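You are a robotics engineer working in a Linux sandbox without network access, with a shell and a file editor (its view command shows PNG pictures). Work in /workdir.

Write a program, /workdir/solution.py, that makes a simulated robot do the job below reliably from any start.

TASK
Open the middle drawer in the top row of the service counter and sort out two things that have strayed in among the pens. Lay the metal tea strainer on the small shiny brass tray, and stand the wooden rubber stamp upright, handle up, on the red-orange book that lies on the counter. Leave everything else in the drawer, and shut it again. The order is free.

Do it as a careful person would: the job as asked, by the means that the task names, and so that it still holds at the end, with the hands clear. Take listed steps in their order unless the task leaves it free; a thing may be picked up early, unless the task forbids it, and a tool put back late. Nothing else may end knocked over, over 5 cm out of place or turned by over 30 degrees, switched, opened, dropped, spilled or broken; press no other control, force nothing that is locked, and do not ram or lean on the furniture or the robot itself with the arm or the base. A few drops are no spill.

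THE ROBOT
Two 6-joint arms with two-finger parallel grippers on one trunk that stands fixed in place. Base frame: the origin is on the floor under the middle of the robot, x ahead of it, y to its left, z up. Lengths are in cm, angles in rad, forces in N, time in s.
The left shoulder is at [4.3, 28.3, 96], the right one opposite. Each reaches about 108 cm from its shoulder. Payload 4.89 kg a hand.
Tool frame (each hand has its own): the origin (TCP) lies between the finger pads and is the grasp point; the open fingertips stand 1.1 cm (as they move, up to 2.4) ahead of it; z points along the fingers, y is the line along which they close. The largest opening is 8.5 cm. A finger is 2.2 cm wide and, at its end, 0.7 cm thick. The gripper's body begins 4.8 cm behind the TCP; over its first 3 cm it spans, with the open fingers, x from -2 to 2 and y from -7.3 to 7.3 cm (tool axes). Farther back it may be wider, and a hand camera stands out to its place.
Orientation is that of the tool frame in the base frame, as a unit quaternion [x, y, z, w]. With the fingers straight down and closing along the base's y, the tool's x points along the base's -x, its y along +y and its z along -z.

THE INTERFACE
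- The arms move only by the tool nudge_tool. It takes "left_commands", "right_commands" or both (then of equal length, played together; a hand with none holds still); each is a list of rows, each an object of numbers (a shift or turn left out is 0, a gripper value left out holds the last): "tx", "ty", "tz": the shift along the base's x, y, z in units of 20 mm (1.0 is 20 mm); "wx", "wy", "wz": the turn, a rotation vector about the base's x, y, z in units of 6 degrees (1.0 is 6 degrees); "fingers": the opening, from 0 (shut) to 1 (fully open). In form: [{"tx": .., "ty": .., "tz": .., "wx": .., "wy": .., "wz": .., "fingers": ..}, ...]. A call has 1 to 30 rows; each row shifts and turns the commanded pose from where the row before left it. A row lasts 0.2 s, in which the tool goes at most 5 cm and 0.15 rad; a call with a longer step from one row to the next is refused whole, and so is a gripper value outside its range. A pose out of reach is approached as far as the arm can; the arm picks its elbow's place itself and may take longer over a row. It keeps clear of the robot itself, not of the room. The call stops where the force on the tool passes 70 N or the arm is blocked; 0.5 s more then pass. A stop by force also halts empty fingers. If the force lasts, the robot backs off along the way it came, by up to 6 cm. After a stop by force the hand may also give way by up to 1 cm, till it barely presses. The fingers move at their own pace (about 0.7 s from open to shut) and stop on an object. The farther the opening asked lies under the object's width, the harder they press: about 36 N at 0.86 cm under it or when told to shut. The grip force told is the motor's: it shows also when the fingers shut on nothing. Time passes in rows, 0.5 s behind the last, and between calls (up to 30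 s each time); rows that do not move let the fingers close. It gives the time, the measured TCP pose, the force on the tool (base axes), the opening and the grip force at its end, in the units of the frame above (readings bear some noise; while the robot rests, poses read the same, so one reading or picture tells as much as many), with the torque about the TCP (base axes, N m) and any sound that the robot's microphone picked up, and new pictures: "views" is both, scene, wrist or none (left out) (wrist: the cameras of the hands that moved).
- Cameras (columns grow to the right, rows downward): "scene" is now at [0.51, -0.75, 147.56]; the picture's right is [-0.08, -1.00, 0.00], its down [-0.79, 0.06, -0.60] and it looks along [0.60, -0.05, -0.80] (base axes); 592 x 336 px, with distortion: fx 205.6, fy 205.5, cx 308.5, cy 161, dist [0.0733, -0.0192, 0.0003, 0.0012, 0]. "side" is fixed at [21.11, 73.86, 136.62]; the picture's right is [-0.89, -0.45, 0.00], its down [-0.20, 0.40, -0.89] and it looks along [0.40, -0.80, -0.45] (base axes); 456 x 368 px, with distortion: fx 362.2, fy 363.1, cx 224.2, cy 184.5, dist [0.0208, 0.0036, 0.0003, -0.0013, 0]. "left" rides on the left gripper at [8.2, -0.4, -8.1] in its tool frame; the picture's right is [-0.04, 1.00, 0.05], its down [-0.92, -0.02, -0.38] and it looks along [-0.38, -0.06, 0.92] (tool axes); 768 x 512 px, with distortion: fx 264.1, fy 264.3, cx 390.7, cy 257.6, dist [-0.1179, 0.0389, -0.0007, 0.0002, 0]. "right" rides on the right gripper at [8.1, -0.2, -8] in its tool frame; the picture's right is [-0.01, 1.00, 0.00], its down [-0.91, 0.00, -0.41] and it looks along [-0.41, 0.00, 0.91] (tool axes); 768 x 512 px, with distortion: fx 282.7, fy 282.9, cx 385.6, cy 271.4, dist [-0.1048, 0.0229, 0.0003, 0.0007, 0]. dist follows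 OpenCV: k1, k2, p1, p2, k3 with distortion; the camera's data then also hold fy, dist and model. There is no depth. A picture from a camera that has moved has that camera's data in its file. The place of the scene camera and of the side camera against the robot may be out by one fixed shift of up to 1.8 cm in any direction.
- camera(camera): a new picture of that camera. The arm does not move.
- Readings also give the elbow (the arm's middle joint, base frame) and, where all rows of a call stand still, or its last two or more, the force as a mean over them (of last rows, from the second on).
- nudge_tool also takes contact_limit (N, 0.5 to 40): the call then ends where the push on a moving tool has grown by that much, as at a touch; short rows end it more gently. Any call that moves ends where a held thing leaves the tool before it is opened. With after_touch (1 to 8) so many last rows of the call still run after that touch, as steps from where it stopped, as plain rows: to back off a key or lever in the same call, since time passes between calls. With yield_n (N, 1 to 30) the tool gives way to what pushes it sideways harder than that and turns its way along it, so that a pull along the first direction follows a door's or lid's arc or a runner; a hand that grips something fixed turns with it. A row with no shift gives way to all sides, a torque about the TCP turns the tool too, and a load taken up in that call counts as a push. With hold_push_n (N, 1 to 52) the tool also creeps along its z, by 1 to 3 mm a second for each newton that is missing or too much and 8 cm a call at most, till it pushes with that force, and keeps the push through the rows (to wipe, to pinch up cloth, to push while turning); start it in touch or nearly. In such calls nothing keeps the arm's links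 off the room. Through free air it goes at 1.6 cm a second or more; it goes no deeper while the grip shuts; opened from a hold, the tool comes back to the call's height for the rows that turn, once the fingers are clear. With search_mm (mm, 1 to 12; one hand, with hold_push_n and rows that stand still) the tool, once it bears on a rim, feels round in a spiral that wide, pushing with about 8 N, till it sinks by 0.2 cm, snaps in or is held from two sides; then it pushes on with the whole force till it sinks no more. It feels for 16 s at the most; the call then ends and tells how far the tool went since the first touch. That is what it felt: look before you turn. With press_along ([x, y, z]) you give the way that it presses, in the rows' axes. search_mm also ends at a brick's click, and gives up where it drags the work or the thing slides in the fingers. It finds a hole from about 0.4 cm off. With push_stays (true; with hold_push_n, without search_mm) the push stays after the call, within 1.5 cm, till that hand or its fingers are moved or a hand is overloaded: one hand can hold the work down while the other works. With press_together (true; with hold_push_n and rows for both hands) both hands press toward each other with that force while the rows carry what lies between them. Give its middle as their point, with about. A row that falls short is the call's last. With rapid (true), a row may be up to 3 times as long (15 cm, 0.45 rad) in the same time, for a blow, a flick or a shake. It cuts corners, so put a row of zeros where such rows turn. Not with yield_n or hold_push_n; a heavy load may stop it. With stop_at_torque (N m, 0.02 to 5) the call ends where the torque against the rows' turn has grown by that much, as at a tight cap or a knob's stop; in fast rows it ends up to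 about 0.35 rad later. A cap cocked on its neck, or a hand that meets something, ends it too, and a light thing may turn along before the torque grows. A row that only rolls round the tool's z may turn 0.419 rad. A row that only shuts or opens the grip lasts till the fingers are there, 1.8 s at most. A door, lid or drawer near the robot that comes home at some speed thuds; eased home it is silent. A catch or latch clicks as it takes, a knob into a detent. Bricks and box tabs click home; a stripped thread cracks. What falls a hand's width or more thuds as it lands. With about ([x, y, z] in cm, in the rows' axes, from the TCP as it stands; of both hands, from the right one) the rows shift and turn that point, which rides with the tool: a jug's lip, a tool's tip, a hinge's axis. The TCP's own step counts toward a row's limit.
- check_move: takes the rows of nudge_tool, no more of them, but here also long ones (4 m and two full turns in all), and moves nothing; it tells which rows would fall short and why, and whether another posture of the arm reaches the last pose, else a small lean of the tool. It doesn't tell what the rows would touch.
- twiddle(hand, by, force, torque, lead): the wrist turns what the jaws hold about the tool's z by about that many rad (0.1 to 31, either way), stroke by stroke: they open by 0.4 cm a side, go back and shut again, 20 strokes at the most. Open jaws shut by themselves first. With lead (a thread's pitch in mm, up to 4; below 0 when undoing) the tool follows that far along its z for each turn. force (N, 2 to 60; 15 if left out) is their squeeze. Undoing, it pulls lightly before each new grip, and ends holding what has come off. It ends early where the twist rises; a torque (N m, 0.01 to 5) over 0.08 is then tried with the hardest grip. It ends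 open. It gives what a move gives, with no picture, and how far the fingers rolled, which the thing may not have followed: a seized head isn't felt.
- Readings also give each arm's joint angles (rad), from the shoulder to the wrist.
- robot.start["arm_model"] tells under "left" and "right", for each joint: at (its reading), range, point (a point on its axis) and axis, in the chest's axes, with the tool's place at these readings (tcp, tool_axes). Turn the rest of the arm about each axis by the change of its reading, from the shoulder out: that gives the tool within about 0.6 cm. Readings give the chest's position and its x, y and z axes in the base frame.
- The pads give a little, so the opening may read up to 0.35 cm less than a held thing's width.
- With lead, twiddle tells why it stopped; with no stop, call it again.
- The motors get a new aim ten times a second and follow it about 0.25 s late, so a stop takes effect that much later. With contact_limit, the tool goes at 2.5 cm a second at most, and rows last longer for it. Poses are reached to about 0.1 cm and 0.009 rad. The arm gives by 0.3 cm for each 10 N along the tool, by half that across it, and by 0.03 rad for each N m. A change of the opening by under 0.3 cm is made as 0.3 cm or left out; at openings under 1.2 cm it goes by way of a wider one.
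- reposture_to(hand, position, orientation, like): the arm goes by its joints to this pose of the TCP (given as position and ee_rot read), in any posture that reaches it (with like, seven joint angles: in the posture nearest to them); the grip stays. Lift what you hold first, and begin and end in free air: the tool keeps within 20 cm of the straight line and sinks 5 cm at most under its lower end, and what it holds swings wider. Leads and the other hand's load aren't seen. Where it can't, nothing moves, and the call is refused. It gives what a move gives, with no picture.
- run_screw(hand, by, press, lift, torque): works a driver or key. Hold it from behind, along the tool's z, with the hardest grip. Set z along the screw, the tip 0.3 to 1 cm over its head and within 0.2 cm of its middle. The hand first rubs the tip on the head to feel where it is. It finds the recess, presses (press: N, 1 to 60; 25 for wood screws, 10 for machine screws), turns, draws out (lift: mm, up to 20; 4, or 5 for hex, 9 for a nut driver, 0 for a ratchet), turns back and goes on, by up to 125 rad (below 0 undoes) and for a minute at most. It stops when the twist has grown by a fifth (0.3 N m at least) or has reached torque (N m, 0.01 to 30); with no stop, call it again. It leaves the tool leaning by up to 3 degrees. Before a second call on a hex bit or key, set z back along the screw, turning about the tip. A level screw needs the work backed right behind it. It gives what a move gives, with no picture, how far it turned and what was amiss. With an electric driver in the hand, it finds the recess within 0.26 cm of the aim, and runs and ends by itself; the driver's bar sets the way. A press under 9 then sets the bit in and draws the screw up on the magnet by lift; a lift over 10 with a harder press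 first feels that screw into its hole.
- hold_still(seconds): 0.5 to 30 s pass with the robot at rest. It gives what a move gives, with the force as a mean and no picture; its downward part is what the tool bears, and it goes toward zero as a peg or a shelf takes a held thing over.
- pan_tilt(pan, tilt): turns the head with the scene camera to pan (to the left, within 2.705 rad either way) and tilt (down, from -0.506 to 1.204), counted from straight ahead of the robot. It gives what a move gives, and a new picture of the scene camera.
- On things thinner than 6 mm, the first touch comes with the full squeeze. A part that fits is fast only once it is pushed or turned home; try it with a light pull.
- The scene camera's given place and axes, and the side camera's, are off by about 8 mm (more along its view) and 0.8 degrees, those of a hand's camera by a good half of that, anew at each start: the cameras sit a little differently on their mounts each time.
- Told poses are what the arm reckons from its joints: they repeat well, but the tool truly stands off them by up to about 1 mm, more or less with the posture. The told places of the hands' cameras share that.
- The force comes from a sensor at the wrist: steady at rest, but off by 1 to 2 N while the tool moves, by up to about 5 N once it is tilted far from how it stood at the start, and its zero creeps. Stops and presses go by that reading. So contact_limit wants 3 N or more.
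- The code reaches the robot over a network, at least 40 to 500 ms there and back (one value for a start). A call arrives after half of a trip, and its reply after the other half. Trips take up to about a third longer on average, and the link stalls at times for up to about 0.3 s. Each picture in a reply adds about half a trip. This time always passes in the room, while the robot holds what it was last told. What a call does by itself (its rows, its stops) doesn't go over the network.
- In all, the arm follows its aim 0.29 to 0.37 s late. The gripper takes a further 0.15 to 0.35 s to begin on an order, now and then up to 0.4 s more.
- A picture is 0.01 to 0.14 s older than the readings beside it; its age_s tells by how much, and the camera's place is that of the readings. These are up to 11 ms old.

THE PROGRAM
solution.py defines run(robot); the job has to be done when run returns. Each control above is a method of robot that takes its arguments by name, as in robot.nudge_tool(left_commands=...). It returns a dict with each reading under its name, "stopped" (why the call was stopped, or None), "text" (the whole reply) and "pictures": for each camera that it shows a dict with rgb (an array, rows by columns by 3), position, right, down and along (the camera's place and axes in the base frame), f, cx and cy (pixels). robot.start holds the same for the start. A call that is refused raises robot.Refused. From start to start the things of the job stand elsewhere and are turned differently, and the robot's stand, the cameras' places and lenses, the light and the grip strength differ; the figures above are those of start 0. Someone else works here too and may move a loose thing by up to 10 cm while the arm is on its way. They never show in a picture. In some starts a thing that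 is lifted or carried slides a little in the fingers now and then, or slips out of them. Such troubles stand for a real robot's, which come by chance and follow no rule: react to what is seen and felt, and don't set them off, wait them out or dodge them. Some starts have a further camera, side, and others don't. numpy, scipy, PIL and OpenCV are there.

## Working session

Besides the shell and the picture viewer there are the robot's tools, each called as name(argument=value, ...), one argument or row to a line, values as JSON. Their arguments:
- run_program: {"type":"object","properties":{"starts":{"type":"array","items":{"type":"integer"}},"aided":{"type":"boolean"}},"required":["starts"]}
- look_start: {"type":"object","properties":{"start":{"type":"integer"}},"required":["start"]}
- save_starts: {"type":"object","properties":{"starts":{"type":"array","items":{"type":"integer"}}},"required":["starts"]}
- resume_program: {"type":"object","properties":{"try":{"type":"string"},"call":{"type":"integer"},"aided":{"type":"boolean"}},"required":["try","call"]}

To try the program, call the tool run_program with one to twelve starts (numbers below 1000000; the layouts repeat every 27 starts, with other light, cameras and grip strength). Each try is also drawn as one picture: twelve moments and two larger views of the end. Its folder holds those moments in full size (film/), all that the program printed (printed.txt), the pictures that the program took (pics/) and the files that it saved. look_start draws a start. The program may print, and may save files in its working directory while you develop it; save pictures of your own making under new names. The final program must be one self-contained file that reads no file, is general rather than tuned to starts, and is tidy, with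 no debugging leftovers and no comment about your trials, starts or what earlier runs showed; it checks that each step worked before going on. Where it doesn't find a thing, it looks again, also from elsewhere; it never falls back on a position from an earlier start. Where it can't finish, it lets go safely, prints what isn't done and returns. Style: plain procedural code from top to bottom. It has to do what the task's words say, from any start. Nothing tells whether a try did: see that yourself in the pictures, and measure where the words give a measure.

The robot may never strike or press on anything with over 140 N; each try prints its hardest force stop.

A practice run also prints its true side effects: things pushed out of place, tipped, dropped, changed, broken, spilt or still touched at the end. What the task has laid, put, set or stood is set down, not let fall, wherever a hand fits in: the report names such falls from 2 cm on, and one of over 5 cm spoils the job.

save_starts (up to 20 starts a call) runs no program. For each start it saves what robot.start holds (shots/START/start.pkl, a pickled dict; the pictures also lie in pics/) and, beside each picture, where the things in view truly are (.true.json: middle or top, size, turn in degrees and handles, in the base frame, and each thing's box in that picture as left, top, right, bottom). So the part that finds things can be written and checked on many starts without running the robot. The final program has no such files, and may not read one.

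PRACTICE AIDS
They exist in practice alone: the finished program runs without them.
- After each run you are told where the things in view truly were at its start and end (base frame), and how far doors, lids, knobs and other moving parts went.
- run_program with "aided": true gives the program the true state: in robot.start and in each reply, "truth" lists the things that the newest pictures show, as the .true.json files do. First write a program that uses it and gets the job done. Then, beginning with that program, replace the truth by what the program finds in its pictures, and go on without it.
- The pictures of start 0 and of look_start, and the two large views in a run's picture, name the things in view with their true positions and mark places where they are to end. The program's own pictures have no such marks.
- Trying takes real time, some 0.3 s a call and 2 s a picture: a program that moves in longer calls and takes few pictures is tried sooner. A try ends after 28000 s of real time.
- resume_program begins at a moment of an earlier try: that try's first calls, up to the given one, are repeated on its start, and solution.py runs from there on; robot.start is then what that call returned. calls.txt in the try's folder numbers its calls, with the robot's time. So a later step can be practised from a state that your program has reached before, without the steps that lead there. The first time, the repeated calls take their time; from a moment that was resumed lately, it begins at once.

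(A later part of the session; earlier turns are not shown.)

```bash
cd /workdir && ls -la . dev dev/parts runs && wc -l dev/parts/*
```

```text
.:
total 76
drwxr-xr-x  7 agent agent  4096 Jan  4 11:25 .
drwxr-xr-x 22 root  root   4096 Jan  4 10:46 ..
drwxr-xr-x  3 agent agent  4096 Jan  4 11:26 dev
drwxr-xr-x  2 agent agent  4096 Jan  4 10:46 pics
drwxr-xr-x 11 agent agent  4096 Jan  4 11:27 runs
drwxr-xr-x 42 agent agent  4096 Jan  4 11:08 shots
-rw-r--r--  1 agent agent 45028 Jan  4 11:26 solution.py
drwxr-xr-x  3 agent agent  4096 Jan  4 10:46 start0

dev:
total 4572
drwxr-xr-x 3 agent agent    4096 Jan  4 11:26 .
drwxr-xr-x 7 agent agent    4096 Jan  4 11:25 ..
-rw-r--r-- 1 agent agent    2298 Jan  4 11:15 ba.py
-rw-r--r-- 1 agent agent     333 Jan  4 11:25 build.py
-rw-r--r-- 1 agent agent   41314 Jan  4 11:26 core.py
-rw-r--r-- 1 agent agent    3712 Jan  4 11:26 debug.py
-rw-r--r-- 1 agent agent     640 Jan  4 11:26 edit.py
-rw-r--r-- 1 agent agent    1660 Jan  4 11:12 exp_head.py
-rw-r--r-- 1 agent agent    1721 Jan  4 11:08 geo.py
-rw-r--r-- 1 agent agent  723576 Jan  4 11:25 m0.png
-rw-r--r-- 1 agent agent 1194453 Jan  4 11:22 m1.png
-rw-r--r-- 1 agent agent 2652448 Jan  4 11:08 m2.png
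-rw-r--r-- 1 agent agent     863 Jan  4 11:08 mont.py
drwxr-xr-x 2 agent agent    4096 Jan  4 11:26 parts
-rw-r--r-- 1 agent agent     501 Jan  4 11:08 sum.py
-rw-r--r-- 1 agent agent    1933 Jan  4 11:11 t1.py
-rw-r--r-- 1 agent agent     908 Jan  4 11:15 t2.py
-rw-r--r-- 1 agent agent    2397 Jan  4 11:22 t3.py
-rw-r--r-- 1 agent agent     961 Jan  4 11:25 t4.py

dev/parts:
total 64
drwxr-xr-x 2 agent agent  4096 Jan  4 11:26 .
drwxr-xr-x 3 agent agent  4096 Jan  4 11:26 ..
-rw-r--r-- 1 agent agent  2844 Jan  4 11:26 10_head.py
-rw-r--r-- 1 agent agent  7637 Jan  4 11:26 20_pictures.py
-rw-r--r-- 1 agent agent  5605 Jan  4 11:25 30_outlines.py
-rw-r--r-- 1 agent agent  2176 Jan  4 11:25 40_counter.py
-rw-r--r-- 1 agent agent  3537 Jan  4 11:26 50_body.py
-rw-r--r-- 1 agent agent 10417 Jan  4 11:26 55_room.py
-rw-r--r-- 1 agent agent  2177 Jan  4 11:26 60_survey.py
-rw-r--r-- 1 agent agent  6283 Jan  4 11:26 70_drawer.py
-rw-r--r-- 1 agent agent   638 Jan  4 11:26 90_run.py

runs:
total 44
drwxr-xr-x 11 agent agent 4096 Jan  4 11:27 .
drwxr-xr-x  7 agent agent 4096 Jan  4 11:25 ..
drwxr-xr-x  4 agent agent 4096 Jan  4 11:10 003_start0
drwxr-xr-x  4 agent agent 4096 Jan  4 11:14 004_start0
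drwxr-xr-x  4 agent agent 4096 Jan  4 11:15 004_start10
drwxr-xr-x  4 agent agent 4096 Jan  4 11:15 004_start19
drwxr-xr-x  4 agent agent 4096 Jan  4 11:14 004_start8
drwxr-xr-x  4 agent agent 4096 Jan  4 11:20 005_start0
drwxr-xr-x  4 agent agent 4096 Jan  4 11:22 006_start0
drwxr-xr-x  4 agent agent 4096 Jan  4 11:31 007_start19
drwxr-xr-x  4 agent agent 4096 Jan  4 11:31 007_start8
   92 dev/parts/10_head.py
  141 dev/parts/20_pictures.py
  113 dev/parts/30_outlines.py
   41 dev/parts/40_counter.py
   62 dev/parts/50_body.py
  220 dev/parts/55_room.py
   44 dev/parts/60_survey.py
  131 dev/parts/70_drawer.py
   12 dev/parts/90_run.py
  856 total
```

```bash
cd /workdir && cat dev/parts/10_head.py dev/parts/20_pictures.py dev/parts/30_outlines.py
```

```text
"""Take the tea strainer and the rubber stamp out of the middle top drawer, put them away, shut it.

Lengths are in cm. A pose is a 4 x 4 matrix in the base frame. The counter's frame has its origin in
the middle of the top's front edge, x into the counter, y to the left, z up. Things are found by
fitting their outlines to the edges in several pictures; every move is checked against a box model
of the furniture before it is made.
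"""
import itertools

import cv2
import numpy as np
from scipy import ndimage
from scipy.optimize import least_squares
from scipy.spatial.transform import Rotation

X, Y, UP = np.eye(3)
HANDS = ("left", "right")
SIDE = {"left": 1, "right": -1}

# The furniture, in the counter's frame with the drawer shut.
COUNTER_WIDTH = 160.0
USUAL_COUNTER_HEIGHT = 85.0
SLAB = 7.3
HANDLE = np.array([-3.0, 0.0, -15.7])
BAR = 1.16
TRAVEL = 39.4
DRAWER_FLOOR = -26.6
DRAWER_INSIDE = (4.3, 44.0, 22.8)
WALL_TOP = -14.8
WALL = 1.0

# The things.
BOOK = (21.0, 13.9, 2.3)
TRAY = (22.0, 14.0, 1.4)
TRAY_FLOOR = 0.4
BLOCK = (6.2, 3.0, 1.95)
KNOB_HEIGHT, KNOB_RADIUS = 6.35, 1.38
RING_AT, RING_RADIUS = 4.6, 3.4
THING_BOXES = {
    "book": [((-10.5, -7, 0), (10.5, 7, 2.4))],
    "tray": [((-11, -7, 0), (11, 7, TRAY_FLOOR)), ((-11, 6.6, 0), (11, 7, 1.4)), ((-11, -7, 0), (11, -6.6, 1.4)),
             ((10.6, -7, 0), (11, 7, 1.4)), ((-11, -7, 0), (-10.6, 7, 1.4))],
    "stamp": [((-3.1, -1.5, 0), (3.1, 1.5, 2)), ((-1.3, -1.3, 2), (1.3, 1.3, 7.8))],
    "strainer": [((-9.2, -0.9, -0.2), (9.2, 0.9, 0.2)), ((1.4, -3.2, -3.1), (7.8, 3.2, 0.3))],
}

CRUISE = 21.0


# ---------------------------------------------------------------- geometry

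def unit(v):
    v = np.asarray(v)
    return v / np.maximum(np.linalg.norm(v, axis=-1, keepdims=True), 1e-9)


def shift(v):
    """Pose that only moves by v; v may be a stack of vectors."""
    v = np.asarray(v, float)
    pose = np.tile(np.eye(4), v.shape[:-1] + (1, 1))
    pose[..., :3, 3] = v
    return pose


def turn(v):
    """Pose that only turns by the rotation vector v, in degrees; v may be a stack of vectors."""
    v = np.asarray(v, float)
    pose = shift(np.zeros_like(v))
    pose[..., :3, :3] = Rotation.from_rotvec(np.radians(v)).as_matrix()
    return pose


def apply(pose, points):
    """The points, given in the pose's frame, in the frame outside it."""
    points = np.asarray(points, float)
    moved = np.atleast_2d(points) @ np.swapaxes(pose[..., :3, :3], -1, -2) + pose[..., None, :3, 3]
    return moved[..., 0, :] if points.ndim == 1 else moved


def inside(pose, points):
    """The points in the pose's own frame."""
    return apply(np.linalg.inv(pose), points)


def grid(*axes):
    return np.stack(np.meshgrid(*axes, indexing="ij"), -1)


def angle_between(a, b):
    return np.degrees(Rotation.from_matrix(b[:3, :3] @ a[:3, :3].T).magnitude())


# ---------------------------------------------------------------- pictures

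def prepare(name, raw, readings):
    """A picture without lens distortion, with its edge directions and a mask of what is not gripper."""
    rows, cols = raw["rgb"].shape[:2]
    lens = np.array([[raw["f"], 0, raw["cx"]], [0, raw.get("fy", raw["f"]), raw["cy"]], [0, 0, 1.0]])
    pad = np.array([cols // 12, rows // 14]) * (name in HANDS)
    centre = lens[:2, 2] + pad
    pinhole = np.array([[raw["f"], 0, centre[0]], [0, raw["f"], centre[1]], [0, 0, 1.0]])
    maps = cv2.initUndistortRectifyMap(lens, np.asarray(raw.get("dist", np.zeros(5)), float), None, pinhole,
                                       (int(cols + 2 * pad[0]), int(rows + 2 * pad[1])), cv2.CV_32FC1)
    told = shift(raw["position"])
    told[:3, :3] = Rotation.from_matrix(np.transpose([raw["right"], raw["down"], raw["along"]])).as_matrix()
    rgb = cv2.remap(np.ascontiguousarray(raw["rgb"]), *maps, cv2.INTER_CUBIC, borderMode=cv2.BORDER_REPLICATE)
    free = (maps[0] > 2) & (maps[0] < cols - 3) & (maps[1] > 2) & (maps[1] < rows - 3)
    picture = {"name": name, "rgb": rgb, "f": raw["f"], "centre": centre, "told": told, "pose": told,
               "free": free.astype(np.uint8), "edges": edge_directions(rgb) * free[..., None]}
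    if name in HANDS:
        picture.update(tool=tool_pose(readings, name), width=readings[name + "_width"])
    return picture


def log_colours(rgb, blur):
    return np.log(cv2.GaussianBlur(rgb.astype(np.float32), (0, 0), blur) + 12)


def edge_directions(rgb):
    """Per pixel, cosine and sine of twice the gradient's angle, scaled from 0 (grain) to 1 (clear edge)."""
    colours = log_colours(rgb, 0.8)
    gx, gy = cv2.Sobel(colours, -1, 1, 0), cv2.Sobel(colours, -1, 0, 1)
    tensor = np.dstack([(gx * gx - gy * gy).sum(2), (2 * gx * gy).sum(2), (gx * gx + gy * gy).sum(2)])
    tensor = cv2.GaussianBlur(tensor, (0, 0), 0.8)
    strength = np.sqrt(tensor[..., 2:]) + 1e-4
    return tensor[..., :2] / (strength * (strength + 2 * np.median(strength)))


def pixels(picture, points):
    """Columns and rows of base-frame points; points behind the camera land far outside."""
    seen = (np.asarray(points) - picture["pose"][:3, 3]) @ picture["pose"][:3, :3]
    at = seen[..., :2] / np.maximum(seen[..., 2:], 0.5) * picture["f"] + picture["centre"]
    return np.where(seen[..., 2:] > 0.5, at, -1e4).astype(np.float32)


def sample(image, at):
    """The image's values at a two-dimensional array of pixel places."""
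    return cv2.remap(image, np.ascontiguousarray(at, np.float32), None, cv2.INTER_LINEAR)


def blank_out(picture, balls):
    """Marks what the balls (x, y, z, radius) hide, so that no edge there counts."""
    for ball in balls:
        ray = ball[:3] - picture["pose"][:3, 3]
        if ray @ picture["pose"][:3, 2] > ball[3] + 0.6:
            across = unit(np.cross(ray, picture["pose"][:3, 0]))
            angles = np.linspace(0, 2 * np.pi, 12, endpoint=False)[:, None]
            rim = ball[:3] + 1.1 * ball[3] * (np.cos(angles) * across + np.sin(angles) * np.cross(unit(ray), across))
            cv2.fillConvexPoly(picture["free"], pixels(picture, rim).astype(np.int32), 0)
    picture["edges"] *= picture["free"][..., None]


def tool_pose(readings, hand):
    pose = shift(readings[hand + "_position"])
    pose[:3, :3] = Rotation.from_quat(readings[hand + "_ee_rot"]).as_matrix()
    return pose


# ---------------------------------------------------------------- the hand cameras' true mounts

def pad_edges(width):
    """Points on the finger pads' outlines as a hand's camera sees them, and points just beside them."""
    y = width / 2 + 0.03
    lines = [((0.87, y + 0.15, 1.1), (0.87, y + 0.55, 1.1), (0.07, 0, 0.06)),
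             ((0.6, y, 1.1), (-0.6, y, 1.1), (0, -0.1, 0)),
             ((-1.1, y, 0.2), (-1.1, y, -2.3), (0, -0.1, 0))]
    on = np.concatenate([np.linspace(a, b, 5) * [1, s, 1] for a, b, _ in lines for s in (1, -1)])
    out = np.concatenate([np.tile(o, (5, 1)) * [1, s, 1] for _, _, o in lines for s in (1, -1)])
    return on, out


def measure_pads(pictures):
    """Where the pads' outlines truly lie in pictures with open fingers: points, pixels, and normals."""
    opened = [p for p in pictures if p["width"] > 8.3]
    first = dict(opened[0], pose=opened[0]["told"])
    light = np.mean([cv2.GaussianBlur(p["rgb"].mean(2).astype(np.float32), (0, 0), 0.7) for p in opened], 0)
    on, out = pad_edges(np.mean([p["width"] for p in opened]))
    steps = np.arange(-1.2, 1.21, 0.08)
    tries = on + grid(steps, steps, steps).reshape(-1, 1, 3)
    beside, within = (sample(light, pixels(first, apply(first["tool"], tries + s * out))) for s in (1, -1))
    best = tries[np.argmax(np.log((beside + 12) / (within + 12)).mean(1))]
    at = pixels(first, apply(first["tool"], best))
    along = np.repeat(unit(at[4::5] - at[::5]), 5, 0)
    normal = along[:, ::-1] * [1, -1]
    normal *= np.sign(((pixels(first, apply(first["tool"], best + out)) - at) * normal).sum(1, keepdims=True))
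    offsets = np.arange(-3.5, 3.51, 0.25)
    rise = np.maximum(np.gradient(sample(light, at[:, None] + offsets[:, None] * normal[:, None]), axis=1), 1e-3) ** 3
    return first, apply(first["tool"], on), at + normal * (rise @ offsets / rise.sum(1))[:, None], normal


def matched_rays(pictures):
    """For pairs of pictures, the rays (in the cameras' axes) of the details that both show."""
    sift = cv2.SIFT_create(1500, contrastThreshold=0.01)
    for picture in pictures:
        if "rays" not in picture:
            grey = cv2.createCLAHE(2.0, (6, 4)).apply(cv2.cvtColor(picture["rgb"], cv2.COLOR_RGB2GRAY))
            spots, picture["details"] = sift.detectAndCompute(grey, cv2.erode(picture["free"], np.ones((9, 9))))
            at = (np.reshape([s.pt for s in spots], (-1, 2)) - 0.25 - picture["centre"]) / picture["f"]
            picture["rays"] = unit(np.c_[at, np.ones(len(at))])
    pairs = []
    for a, b in itertools.combinations([p for p in pictures if len(p["rays"]) > 10], 2):
        if np.linalg.norm(a["told"][:3, 3] - b["told"][:3, 3]) > 4:
            nearest = cv2.BFMatcher().knnMatch(a["details"], b["details"], k=2)
            good = np.array([(m.queryIdx, m.trainIdx) for m, n in nearest if m.distance < 0.75 * n.distance])
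            if len(good) > 5:
                pairs.append((a, b, a["rays"][good[:, 0]], b["rays"][good[:, 1]]))
    return pairs


def fit_mount(pictures):
    """The correction to a hand camera's told pose that makes its pictures agree with each other and the pads."""
    first, pad_points, pad_pixels, pad_normals = measure_pads(pictures)
    pairs = matched_rays(pictures)

    def misfit(x):
        mount = shift(x[:3]) @ turn(x[3:])
        off = pixels(dict(first, pose=first["told"] @ mount), pad_points) - pad_pixels
        parts = [0.7 * x, 0.7 * (off * pad_normals).sum(1)]
        for a, b, rays_a, rays_b in pairs:
            pose_a, pose_b = a["told"] @ mount, b["told"] @ mount
            rays_a, rays_b = rays_a @ pose_a[:3, :3].T, rays_b @ pose_b[:3, :3].T
            plane_a, plane_b = (np.cross(pose_a[:3, 3] - pose_b[:3, 3], r) for r in (rays_a, rays_b))
            parts.append(a["f"] * (plane_a * rays_b).sum(1) / np.sqrt((plane_a ** 2 + plane_b ** 2).sum(1)))
        return np.concatenate(parts)

    x = np.zeros(6)
    keep = np.abs(misfit(x)) < 8
    keep[:6 + len(pad_points)] = True
    for loss, scale in (("soft_l1", 1.0), ("cauchy", 0.7)):
        x = least_squares(lambda v: misfit(v - 1)[keep], x + 1, loss=loss, f_scale=scale, diff_step=0.01).x - 1
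    return shift(x[:3]) @ turn(x[3:])


# ---------------------------------------------------------------- outlines and their fit to pictures
# An outline is an array of rows: a point, the edge's direction there, the normal of the face that has to
# look at the camera (zero if the edge always shows), and for round parts the radius to the silhouette.

def stroke(a, b, count, facing=(0, 0, 0), radius=0.0):
    a, b = np.asarray(a, float), np.asarray(b, float)
    points = a + (np.arange(count)[:, None] + 0.5) / count * (b - a)
    return np.c_[points, np.tile(np.r_[unit(b - a), facing, radius], (count, 1))]


def rod(a, b, count, radius):
    return np.vstack([stroke(a, b, count, radius=radius), stroke(b, a, count, radius=radius)])


def circle(centre, radius, count, facing=(0, 0, 0), bulge=0.0):
    spins = turn(np.arange(count)[:, None] * 360 / count * UP)
    return np.c_[centre + radius * spins[:, :3, 0], spins[:, :3, 1], np.tile(np.r_[facing, bulge], (count, 1))]


def rectangle(centre, u, v, gap, facing=(0, 0, 0)):
    corners = [centre + u + v, centre - u + v, centre - u - v, centre + u - v]
    return np.vstack([stroke(a, b, max(1, round(np.linalg.norm(b - a) / gap)), facing)
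                      for a, b in zip(corners, corners[1:] + corners[:1])])


def posed(pose, outline):
    return np.c_[apply(pose, outline[:, :3]), outline[:, 3:6] @ pose[:3, :3].T, outline[:, 6:9] @ pose[:3, :3].T,
                 outline[:, 9]]


def counter_outline():
    end = COUNTER_WIDTH / 2
    return np.vstack([stroke((0, -end, 0), (0, end, 0), 100), stroke((0, -end, -SLAB), (0, end, -SLAB), 30, -X),
                      stroke((0, end, 0), (22, end, 0), 25), stroke((0, -end, 0), (22, -end, 0), 25)])


def handle_outline():
    return np.vstack([rod((0, -6.3, 0), (0, 6.3, 0), 14, BAR / 2)]
                     + [rod((1.2, y, 0), (3.4, y, 0), 5, BAR / 2) for y in (-7.6, 7.6)])


def lid_outline(size):
    return rectangle(size[2] * UP, size[0] / 2 * X, size[1] / 2 * Y, 1.2)


def stamp_outline(rest):
    half = np.diag(BLOCK) / 2
    faces = [rectangle(half[2] + s * half[i], half[i - 1], half[i - 2], 1.3, s * np.eye(3)[i])
             for i in range(3) for s in (1, -1) if s * rest[2, i] > -0.7]
    neck = [rod((0, 0, 2.6), (0, 0, 4.4), 3, 0.58)]
    knob = circle(apply(rest, KNOB_HEIGHT * UP), 0, 24, bulge=KNOB_RADIUS)
    return np.vstack([posed(rest, np.vstack(faces + neck)), knob])


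def strainer_outline(rest):
    wires = [stroke((x0, s * y0, 0), (x1, s * y1, 0), count) for s in (1, -1) for x0, y0, x1, y1, count in
             ((-8.6, 0.75, -0.8, 0.57, 11), (-0.8, 0.57, 1.1, 0.92, 2), (8.2, 0.75, 8.9, 0.7, 1))]
    ends = [stroke((x, -0.4, 0), (x, 0.4, 0), 2) for x in (-9.15, 9.15)]
    rings = [circle(RING_AT * X, RING_RADIUS, 28), circle(RING_AT * X, RING_RADIUS - 0.4, 14, UP)]
    return posed(rest, np.vstack(wires + ends + rings))


def project_outline(picture, outline, poses):
    """Pixels, doubled normal angle (cosine, sine) and visibility of the outline's points, for each pose."""
    to_camera = (np.linalg.inv(picture["pose"]) @ poses).astype(np.float32)
    rows = np.ascontiguousarray(np.swapaxes(to_camera[:, :3, :3], 0, 1))
    outline = outline.astype(np.float32)
    x, y, z = rows @ outline[:, :3].T + to_camera[:, :3, 3].T[..., None]
    tx, ty, tz = rows @ outline[:, 3:6].T
    fx, fy, fz = rows @ outline[:, 6:9].T
    shows = (fx * x + fy * y + fz * z <= 0) & (z > 2)
    nx, ny, nz = y * tz - z * ty, z * tx - x * tz, x * ty - y * tx
    flat = nx * nx + ny * ny + 1e-9
    out = outline[:, 9] / np.sqrt(flat + nz * nz)
    zoom = np.float32(picture["f"]) / np.maximum(z + out * nz, 1)
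    at = np.dstack([(x + out * nx) * zoom, (y + out * ny) * zoom]) + picture["centre"].astype(np.float32)
    return at, (nx * nx - ny * ny) / flat, 2 * nx * ny / flat, shows


def agreement(pictures, outline, poses, blur=0.0):
    """How well the pictures' edges run along the outline at each pose: about 0 for chance, 1 at best.

    With blur (cm) the edges are smeared, so that poses that far off still score.
    """
    total, seen, wanted = np.zeros((3, len(poses)))
    for picture in pictures:
        edges = picture["edges"]
        smear = blur * picture["f"] / np.linalg.norm(poses[:, :3, 3].mean(0) - picture["pose"][:3, 3])
        if smear > 0.6:
            edges = cv2.GaussianBlur(edges, (0, 0), smear)
        for first in range(0, len(poses), 500):
            part = slice(first, first + 500)
            at, cosine, sine, shows = project_outline(picture, outline, poses[part])
            found = sample(edges, at)
            total[part] += ((found[..., 0] * cosine + found[..., 1] * sine) * shows).sum(1)
            seen[part] += (sample(picture["free"], at) * shows).sum(1)
            wanted[part] += shows.sum(1)
    return total / np.maximum(seen, 0.6 * wanted + 1)


def polish(pictures, outline, pose, reach):
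    """The best pose near the given one and its score; reach is x, y, z (cm) and three turns (degrees), own axes."""
    free = np.flatnonzero(reach)
    pattern = grid(*[np.linspace(-1, 1, 5 if len(free) < 4 else 3)] * len(free)).reshape(-1, len(free))
    steps = np.zeros((len(pattern), 6))
    steps[:, free] = pattern[np.argsort(np.abs(pattern).sum(1))] * np.asarray(reach)[free]
    for scale in (1, 0.5, 0.25, 0.1) if len(free) < 4 else (0.7, 0.5, 0.35, 0.25, 0.17, 0.11, 0.07, 0.04):
        poses = pose @ shift(scale * steps[:, :3]) @ turn(scale * steps[:, 3:])
        scores = agreement(pictures, outline, poses, 0.3 * scale * max(reach[:3]) * (scale > 0.2))
        pose = poses[np.argmax(scores)]
    return pose, scores.max()
```

```bash
cd /workdir && cat dev/parts/40_counter.py dev/parts/50_body.py dev/parts/55_room.py
```

```text
# ---------------------------------------------------------------- finding the counter, the book and the tray

def brightness_steps(pictures, frame, xs, ys, axis):
    """Seen from above on the frame's plane: by how much it gets lighter along the axis, from -1 to 1."""
    points = apply(frame, grid(xs, ys, [0])[:, :, 0])
    total, seen = 0, 0
    for picture in pictures:
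        at = pixels(picture, points)
        light = np.log(sample(picture["rgb"], at).mean(2, dtype=np.float32) + 12)
        free = cv2.erode(sample(picture["free"], at), np.ones((5, 5)))
        total = total + np.clip((np.roll(light, -2, axis) - np.roll(light, 2, axis)) / 0.7, -1, 1) * free
        seen = seen + free
    return total / np.maximum(seen, 1.5)


def counter_from_above(pictures):
    """The counter's rough pose: its top is a light area with a long straight edge toward the robot."""
    span = np.arange(-170.0, 171.0)
    points = grid(span, span, [USUAL_COUNTER_HEIGHT])[:, :, 0]
    near = np.linalg.norm(points[..., :2], axis=2) < 150
    total, seen = 0, 0
    for picture in pictures:
        at = pixels(picture, points)
        light = sample(picture["rgb"], at).mean(2, dtype=np.float32)
        free = sample(picture["free"], at) * near
        total = total + np.clip(light / np.percentile(light[free > 0], 92), 0.3, 1) * free
        seen = seen + free
    light, known = np.float32(total / np.maximum(seen, 1)), np.float32(seen > 0)
    best = (-np.inf, 0, 0)
    for yaw in np.arange(-75.0, 75.1):
        at = apply(turn(yaw * UP), grid(np.arange(25.0, 125.0), span[40:-40], [0])[:, :, 0])[..., 1::-1] - span[0]
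        values, valid = sample(light, at), sample(known, at) > 0.99
        rise = ((values[3:] - values[:-3]) * valid[3:] * valid[:-3]).sum(1)
        best = max(best, (rise.max(), yaw, 26.5 + np.argmax(rise)))
    frame = turn(best[1] * UP) @ shift([best[2], 0, USUAL_COUNTER_HEIGHT])
    rise = brightness_steps(pictures, frame, np.arange(2.0, 20.0), span, 1).mean(0)
    width = int(COUNTER_WIDTH)
    both_ends = ndimage.gaussian_filter1d(rise[:-width] - rise[width:], 1.5)
    return frame @ shift((span[np.argmax(both_ends)] + width / 2) * Y)


# ---------------------------------------------------------------- the robot's shape and reach

def pad_advance(width):
    """How far the fingertips stand ahead of the TCP at this opening."""
    return np.sqrt(5.75 ** 2 - (width / 2 - 0.56) ** 2) - 3.3


def hand_balls(width):
    """The gripper with its camera and the wrist as balls (x, y, z, radius) in the tool's frame."""
    y, tip = width / 2, pad_advance(width)
    knuckle = (6.1 - 0.8 * (1 - width / 8.5) ** 2, -6.35 - 2.35 * width / 8.5)
    finger = [(x, y + 0.38, tip - back, 0.42) for x in (-0.7, 0.7) for back in (0.42, 1.3)]
    finger += [(x, y + 0.7, tip - back, 0.75) for x in (-0.45, 0.45) for back in (2.1, 3.2)]
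    finger += [(x, y + 0.9, tip - 4.6, 1.1) for x in (-0.9, 0.9)]
    finger += [(0, *spot, 1.1) for spot in np.linspace((y + 2.35, tip - 5.1), knuckle, 5)]
    finger += [(0, y + 1.6, tip - 4.1, 0.9), (0, y / 2 + 1.2, tip - 7.0, 2.0), (0, 3.6, -8.3, 1.9)]
    body = [(0, 0, -7.8, 2.6), (7.9, 0, -9.5, 2.2), (5.2, 0, -10.9, 1.0)]
    body += [(-4.3, side, z, 1.5) for side in (-0.8, 0.8) for z in (-9.2, -10.8)]
    body += [(0, 0, z, 4.0) for z in np.arange(-11.5, -28, -2.0)]
    return np.vstack([finger, np.multiply(finger, [1, -1, 1, 1]), body])


def arm_balls(hand, poses):
    """For tool poses: balls round wrist, forearm and upper arm, the joints' slack (cm or so), the wrist's roll."""
    upper, fore, inward = 42.5, 39.2, -SIDE[hand]
    base = np.array([6.0, 42.0 * SIDE[hand], 96.0])
    ahead = poses[:, :3, 2]
    wrist = poses[:, :3, 3] - 24.2 * ahead
    away = np.maximum(np.linalg.norm((wrist - base)[:, :2], axis=1), 13.5)
    swing = np.arctan2(*(wrist - base).T[1::-1]) - np.arcsin(13.4 * inward / away)
    out = np.c_[np.cos(swing), np.sin(swing), 0 * swing]
    across = np.cross(UP, out)
    link = unit(np.cross(ahead, across))
    knee = wrist - 10 * link
    far, high = ((knee - base) * out).sum(1), (knee - base)[:, 2]
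    stretch = np.hypot(far, high)
    rise = np.arctan2(high, far) + np.arccos(np.clip((upper**2 + stretch**2 - fore**2) / (2 * upper * stretch), -1, 1))
    elbow = base + upper * (np.cos(rise)[:, None] * out + np.sin(rise)[:, None] * UP)
    end = knee - 12.7 * inward * across
    pitch = np.arctan2(link[:, 2], (link * out).sum(1)) - np.arctan2((end - elbow)[:, 2], ((end - elbow) * out).sum(1))
    roll = np.arctan2((poses[:, :3, 1] * link).sum(1), (poses[:, :3, 1] * np.cross(link, ahead)).sum(1))
    slack = np.min([upper + fore - 0.6 - stretch, stretch - 17, away - 22, 30 * (3.0 - np.abs(roll)),
                    30 * (0.88 - np.abs((ahead * across).sum(1))), 30 * (4.6 - pitch), 30 * (pitch + 1.0)], 0)
    limbs = [(wrist - 4 * link, knee - 2.5 * link, 4, 4.2), (knee, end - 2.5 * inward * across, 5, 4.4),
             (end, elbow, 8, 4.8), (elbow, elbow + 13.8 * inward * across, 2, 7.0),
             (elbow + 13.8 * inward * across, base + 13.8 * inward * across, 8, 6.5)]
    balls = [np.c_[a + s * (b - a), np.full(len(poses), radius)]
             for a, b, count, radius in limbs for s in np.linspace(0, 1, count)]
    return np.stack(balls, 1), slack, roll


def moved_balls(pose, balls):
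    centres = apply(pose, balls[:, :3])
    return np.concatenate([centres, np.broadcast_to(balls[:, 3:], centres.shape[:-1] + (1,))], -1)


def whole_arm(readings, hand):
    """Balls round a hand and its arm as they stand."""
    pose = tool_pose(readings, hand)
    return np.vstack([moved_balls(pose, hand_balls(readings[hand + "_width"])), arm_balls(hand, pose[None])[0][0]])


# ---------------------------------------------------------------- the room as boxes, and ways through it

def fixed_boxes():
    """The counter with room for drawers that stand ajar and for the things along its back: low and high corners."""
    return [((0, -80, -SLAB), (90, 80, 0)), ((1.5, -80, -11.3), (90, 80, -SLAB)), ((18, -220, -90), (90, 220, 0)),
            ((-13, 25.3, -90), (90, 80, -10.3)), ((-13, -80, -90), (90, -25.3, -10.3)),
            ((-13, -80, -90), (90, 80, -29)), ((43, -85, 0), (90, -28, 9)), ((43, 45, 0), (90, 85, 14)),
            ((52, -220, 0), (90, 220, 32)), ((65, -220, 0), (90, 220, 150))]


def drawer_boxes():
    front, back, half = DRAWER_INSIDE
    return [((0.7, -25.6, -29), (2.9, 25.6, -10.3)), ((2.9, -half, -29), (front, half, WALL_TOP)),
            ((-3.6, -8.4, -16.3), (0.7, 8.4, -15.1)), ((back, -half, -29), (back + WALL, half, WALL_TOP)),
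            ((2.9, half, -29), (back, half + WALL, WALL_TOP)), ((2.9, -half - WALL, -29), (back, -half, WALL_TOP)),
            ((2.9, -half, -29), (back, half, DRAWER_FLOOR))]


def drawer_frame(job):
    return job["counter"] @ shift(-job["slid"] * X)


def room(job, hand, without=()):
    """What the hand has to keep clear of: groups of boxes with their frames, and the other arm's balls."""
    groups = {"trunk": (np.eye(4), [((-16, -58, 74), (16.5, 58, 81)), ((-8, -8, 0), (8, 8, 156)),
                                    ((-3, 33, 80), (15, 51, 104)), ((-3, -51, 80), (15, -33, 104))])}
    if job["counter"] is not None:
        groups.update(counter=(job["counter"], fixed_boxes()), drawer=(drawer_frame(job), drawer_boxes()))
        groups.update({name: (pose, THING_BOXES[name]) for name, pose in job["things"].items()})
    other = whole_arm(job["now"], HANDS[hand == "left"])
    return {name: group for name, group in groups.items() if name not in without}, other[other[:, 3] > 1.8]


def alone(space):
    """The same room without the other arm, for plans in which that arm is parked first."""
    return space[0], np.array([[-500.0, 0, 0, 1]])


def box_gaps(balls, frame, boxes):
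    """For each row of balls, the smallest gap to any of the boxes."""
    low, high = np.array(boxes, np.float32).transpose(1, 0, 2)
    centres = inside(frame, balls[..., :3]).astype(np.float32)
    beyond = np.maximum(np.abs(centres[..., None, :] - (low + high) / 2) - (high - low) / 2, 0)
    return (np.sqrt(np.einsum("...i,...i", beyond, beyond).min(-1)) - balls[..., 3]).min(-1)


def clearance(space, hand, poses, shape):
    """For each tool pose, the smallest gap of the arm and the tool's balls (shape); below 0 if out of reach."""
    groups, other = space
    arm, slack, _ = arm_balls(hand, poses)
    gaps = np.minimum(slack, 0) - 1
    good = slack > 0
    if good.any():
        balls = np.concatenate([moved_balls(poses[good], shape), arm[good, :-8]], 1)
        gaps[good] = np.min([box_gaps(balls, *group) for group in groups.values()], 0)
        big = np.concatenate([balls[:, balls[0, :, 3] > 1.8], arm[good, -8:]], 1)
        apart = np.linalg.norm(big[:, :, None, :3] - other[:, :3], axis=3) - big[:, :, None, 3] - other[:, 3]
        gaps[good] = np.minimum(gaps[good], apart.min((1, 2)) - 3)
    return gaps


def leg(start, goal, long_way=False, step=2.0):
    """Poses on the straight line to the goal, turning about the vertical on the way, gently at both ends."""
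    quaternion = Rotation.from_matrix(goal[:3, :3] @ start[:3, :3].T).as_quat()
    yaw = (np.degrees(2 * np.arctan2(quaternion[2], quaternion[3])) + 180) % 360 - 180
    yaw -= np.copysign(360, yaw) * long_way
    lean = np.degrees(Rotation.from_matrix((turn(-yaw * UP) @ goal)[:3, :3] @ start[:3, :3].T).as_rotvec())
    way = goal[:3, 3] - start[:3, 3]
    count = int(np.ceil(max(np.linalg.norm(way) / step, np.linalg.norm(lean + yaw * UP) / min(8, 4 * step)))) + 2
    ramp = np.minimum(np.arange(1, count + 1), 3)
    shares = np.cumsum(np.minimum(ramp, ramp[::-1]))[:, None]
    shares = shares / shares[-1]
    poses = turn(shares * yaw * UP) @ turn(shares * lean) @ start
    poses[:, :3, 3] = start[:3, 3] + shares * way
    return poses


def ways_up(job, pose):
    """Ways from a pose to the height at which a hand passes over everything, as lists of poses."""
    counter = job["counter"]
    ways = []
    for first in (pose, pose @ shift(-10 * UP), shift(-9 * counter[:3, 0]) @ pose, shift(8 * X) @ pose):
        ways.append([pose, first, shift(max(0, counter[2, 3] + CRUISE - first[2, 3]) * UP) @ first])
    return ways


def plan_route(job, hand, start, goal, shape, space):
    """The clearance and the stops (pose, long way round) of a good route; the first roomy one is taken."""
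    def rate(poses, long_at=None):
        stops = [(a, b, i == long_at) for i, (a, b) in enumerate(zip(poses, poses[1:])) if not np.allclose(a, b)]
        gap = min([clearance(space, hand, leg(*stop), shape).min() for stop in stops], default=np.inf)
        return min(gap, enough), [stop[1:] for stop in stops], poses

    def best(options):
        found = (-np.inf,)
        for option in options:
            found = max(found, rate(*option), key=lambda rated: rated[0])
            if found[0] >= enough:
                break
        return found

    enough = min(3.0, clearance(space, hand, np.array([start, goal]), shape).min() - 0.1)
    direct = rate([start, goal])
    if direct[0] >= enough or job["counter"] is None:
        return direct[:2]
    out = best((way,) for way in ways_up(job, start))
    back = best((way[::-1],) for way in ways_up(job, goal))
    high, over = out[2][-1], back[2][0]
    crossings = [([high, over], None), ([high, over], 0)]
    for hub in ((52, 16 * SIDE[hand], high[2, 3]), (62, 25 * SIDE[hand], high[2, 3] + 6)):
        turning = [shift(hub - pose[:3, 3]) @ pose for pose in (high, over)]
        crossings += [([high, *turning, over], None), ([high, *turning, over], 1)]
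    across = best(crossings)
    return max(direct[:2], (min(out[0], across[0], back[0]), out[1] + across[1] + back[1]), key=lambda r: r[0])


# ---------------------------------------------------------------- moving and looking

def where(job, hand):
    return tool_pose(job["now"], hand)


def rows_through(start, poses):
    poses = np.concatenate([start[None], poses])
    turns = Rotation.from_matrix(poses[1:, :3, :3] @ np.swapaxes(poses[:-1, :3, :3], 1, 2)).as_rotvec()
    values = np.c_[np.diff(poses[:, :3, 3], axis=0) / 2, np.degrees(turns) / 6]
    return [dict(zip(("tx", "ty", "tz", "wx", "wy", "wz"), row)) for row in values.tolist()]


def nudge(job, hand, rows, **options):
    job["now"] = job["robot"].nudge_tool(**{hand + "_commands": rows}, **options)
    return not job["now"]["stopped"]


def follow(job, hand, poses, **options):
    """Moves through the poses, one to a row; tells whether the tool got to the last."""
    rows = rows_through(where(job, hand), poses)
    for first in range(0, len(rows), 30):
        if not nudge(job, hand, rows[first:first + 30], **options):
            return False
    end = where(job, hand)
    return np.linalg.norm(end[:3, 3] - poses[-1][:3, 3]) < 0.7 and angle_between(end, poses[-1]) < 4


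def glide(job, hand, goal, step, **options):
    return follow(job, hand, leg(where(job, hand), goal, False, step), **options)


def set_opening(job, hand, width):
    """Drives the fingers to the opening and gives the one they come to."""
    nudge(job, hand, [{"fingers": float(np.clip(width / 8.5, 0, 1))}, {}, {}])
    return job["now"][hand + "_width"]


def arm_can_follow(job, hand, stops):
    """Whether the robot itself finds the route within reach and clear of its own body."""
    start = where(job, hand)
    poses = np.concatenate([leg(a, *stop, 8.0) for a, stop in zip([start] + [s[0] for s in stops], stops)])
    poses = poses[np.unique(np.linspace(0, len(poses) - 1, 30).round().astype(int))]
    try:
        reply = job["robot"].check_move(**{hand + "_commands": rows_through(start, poses)})
    except job["robot"].Refused:
        return False
    return hand + " hand would fall short" not in reply


def travel(job, hand, goal, load=None, step=4.5):
    """Goes to the goal by a clear route, with the balls of a load; doesn't move if there is none."""
    shape = hand_balls(job["now"][hand + "_width"])
    shape = shape if load is None else np.vstack([shape, load])
    gap, stops = plan_route(job, hand, where(job, hand), goal, shape, room(job, hand))
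    if gap < 0.2 or (stops and not arm_can_follow(job, hand, stops)):
        return False
    step = step if gap > 1.5 else min(step, 2.0)
    return all(follow(job, hand, leg(where(job, hand), *stop, step)) for stop in stops)


def pointing(yaw, lean, roll=0.0):
    """The tool's turn with the fingers leaning from straight down toward yaw, the camera behind them at roll 0."""
    yaw, lean, roll = (np.asarray(angle, float)[..., None] for angle in (yaw, lean, roll))
    return turn(yaw * UP) @ turn((180 - lean) * Y) @ turn(roll * UP)


def park(job, hand):
    """Takes a hand out of the other's way."""
    goal = shift([40, 52 * SIDE[hand], 124]) @ pointing(0, 10)
    return np.linalg.norm(where(job, hand)[:3, 3] - goal[:3, 3]) < 2 or travel(job, hand, goal)


def take_over(job, hand):
    return park(job, HANDS[hand == "left"])


def take_picture(job, name):
    picture = prepare(name, job["robot"].camera(camera=name)["pictures"][name], job["now"])
    picture["pose"] = picture["told"] @ job["mounts"].get(name, np.eye(4))
    for hand in HANDS:
        blank_out(picture, whole_arm(job["now"], hand))
    return picture


def viewpoint(frame, target, distance, yaw, lean):
    """The tool pose whose camera has the target (in the frame) in the open part of its picture."""
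    return frame @ shift(target) @ pointing(yaw, lean) @ shift([0.14 * distance - 8, 0, 8 - distance])


def look(job, hands, viewpoints):
    """A picture from the first of the viewpoints that one of the hands can get to, or None."""
    for goal, hand in itertools.product(viewpoints, hands):
        if arm_balls(hand, goal[None])[1][0] > 0 and take_over(job, hand):
            shape = hand_balls(job["now"][hand + "_width"])
            if clearance(room(job, hand), hand, goal[None], shape)[0] > 2 and travel(job, hand, goal):
                return take_picture(job, hand)
    return None


def nearer_first(point):
    return HANDS if point[1] > 0 else HANDS[::-1]
```

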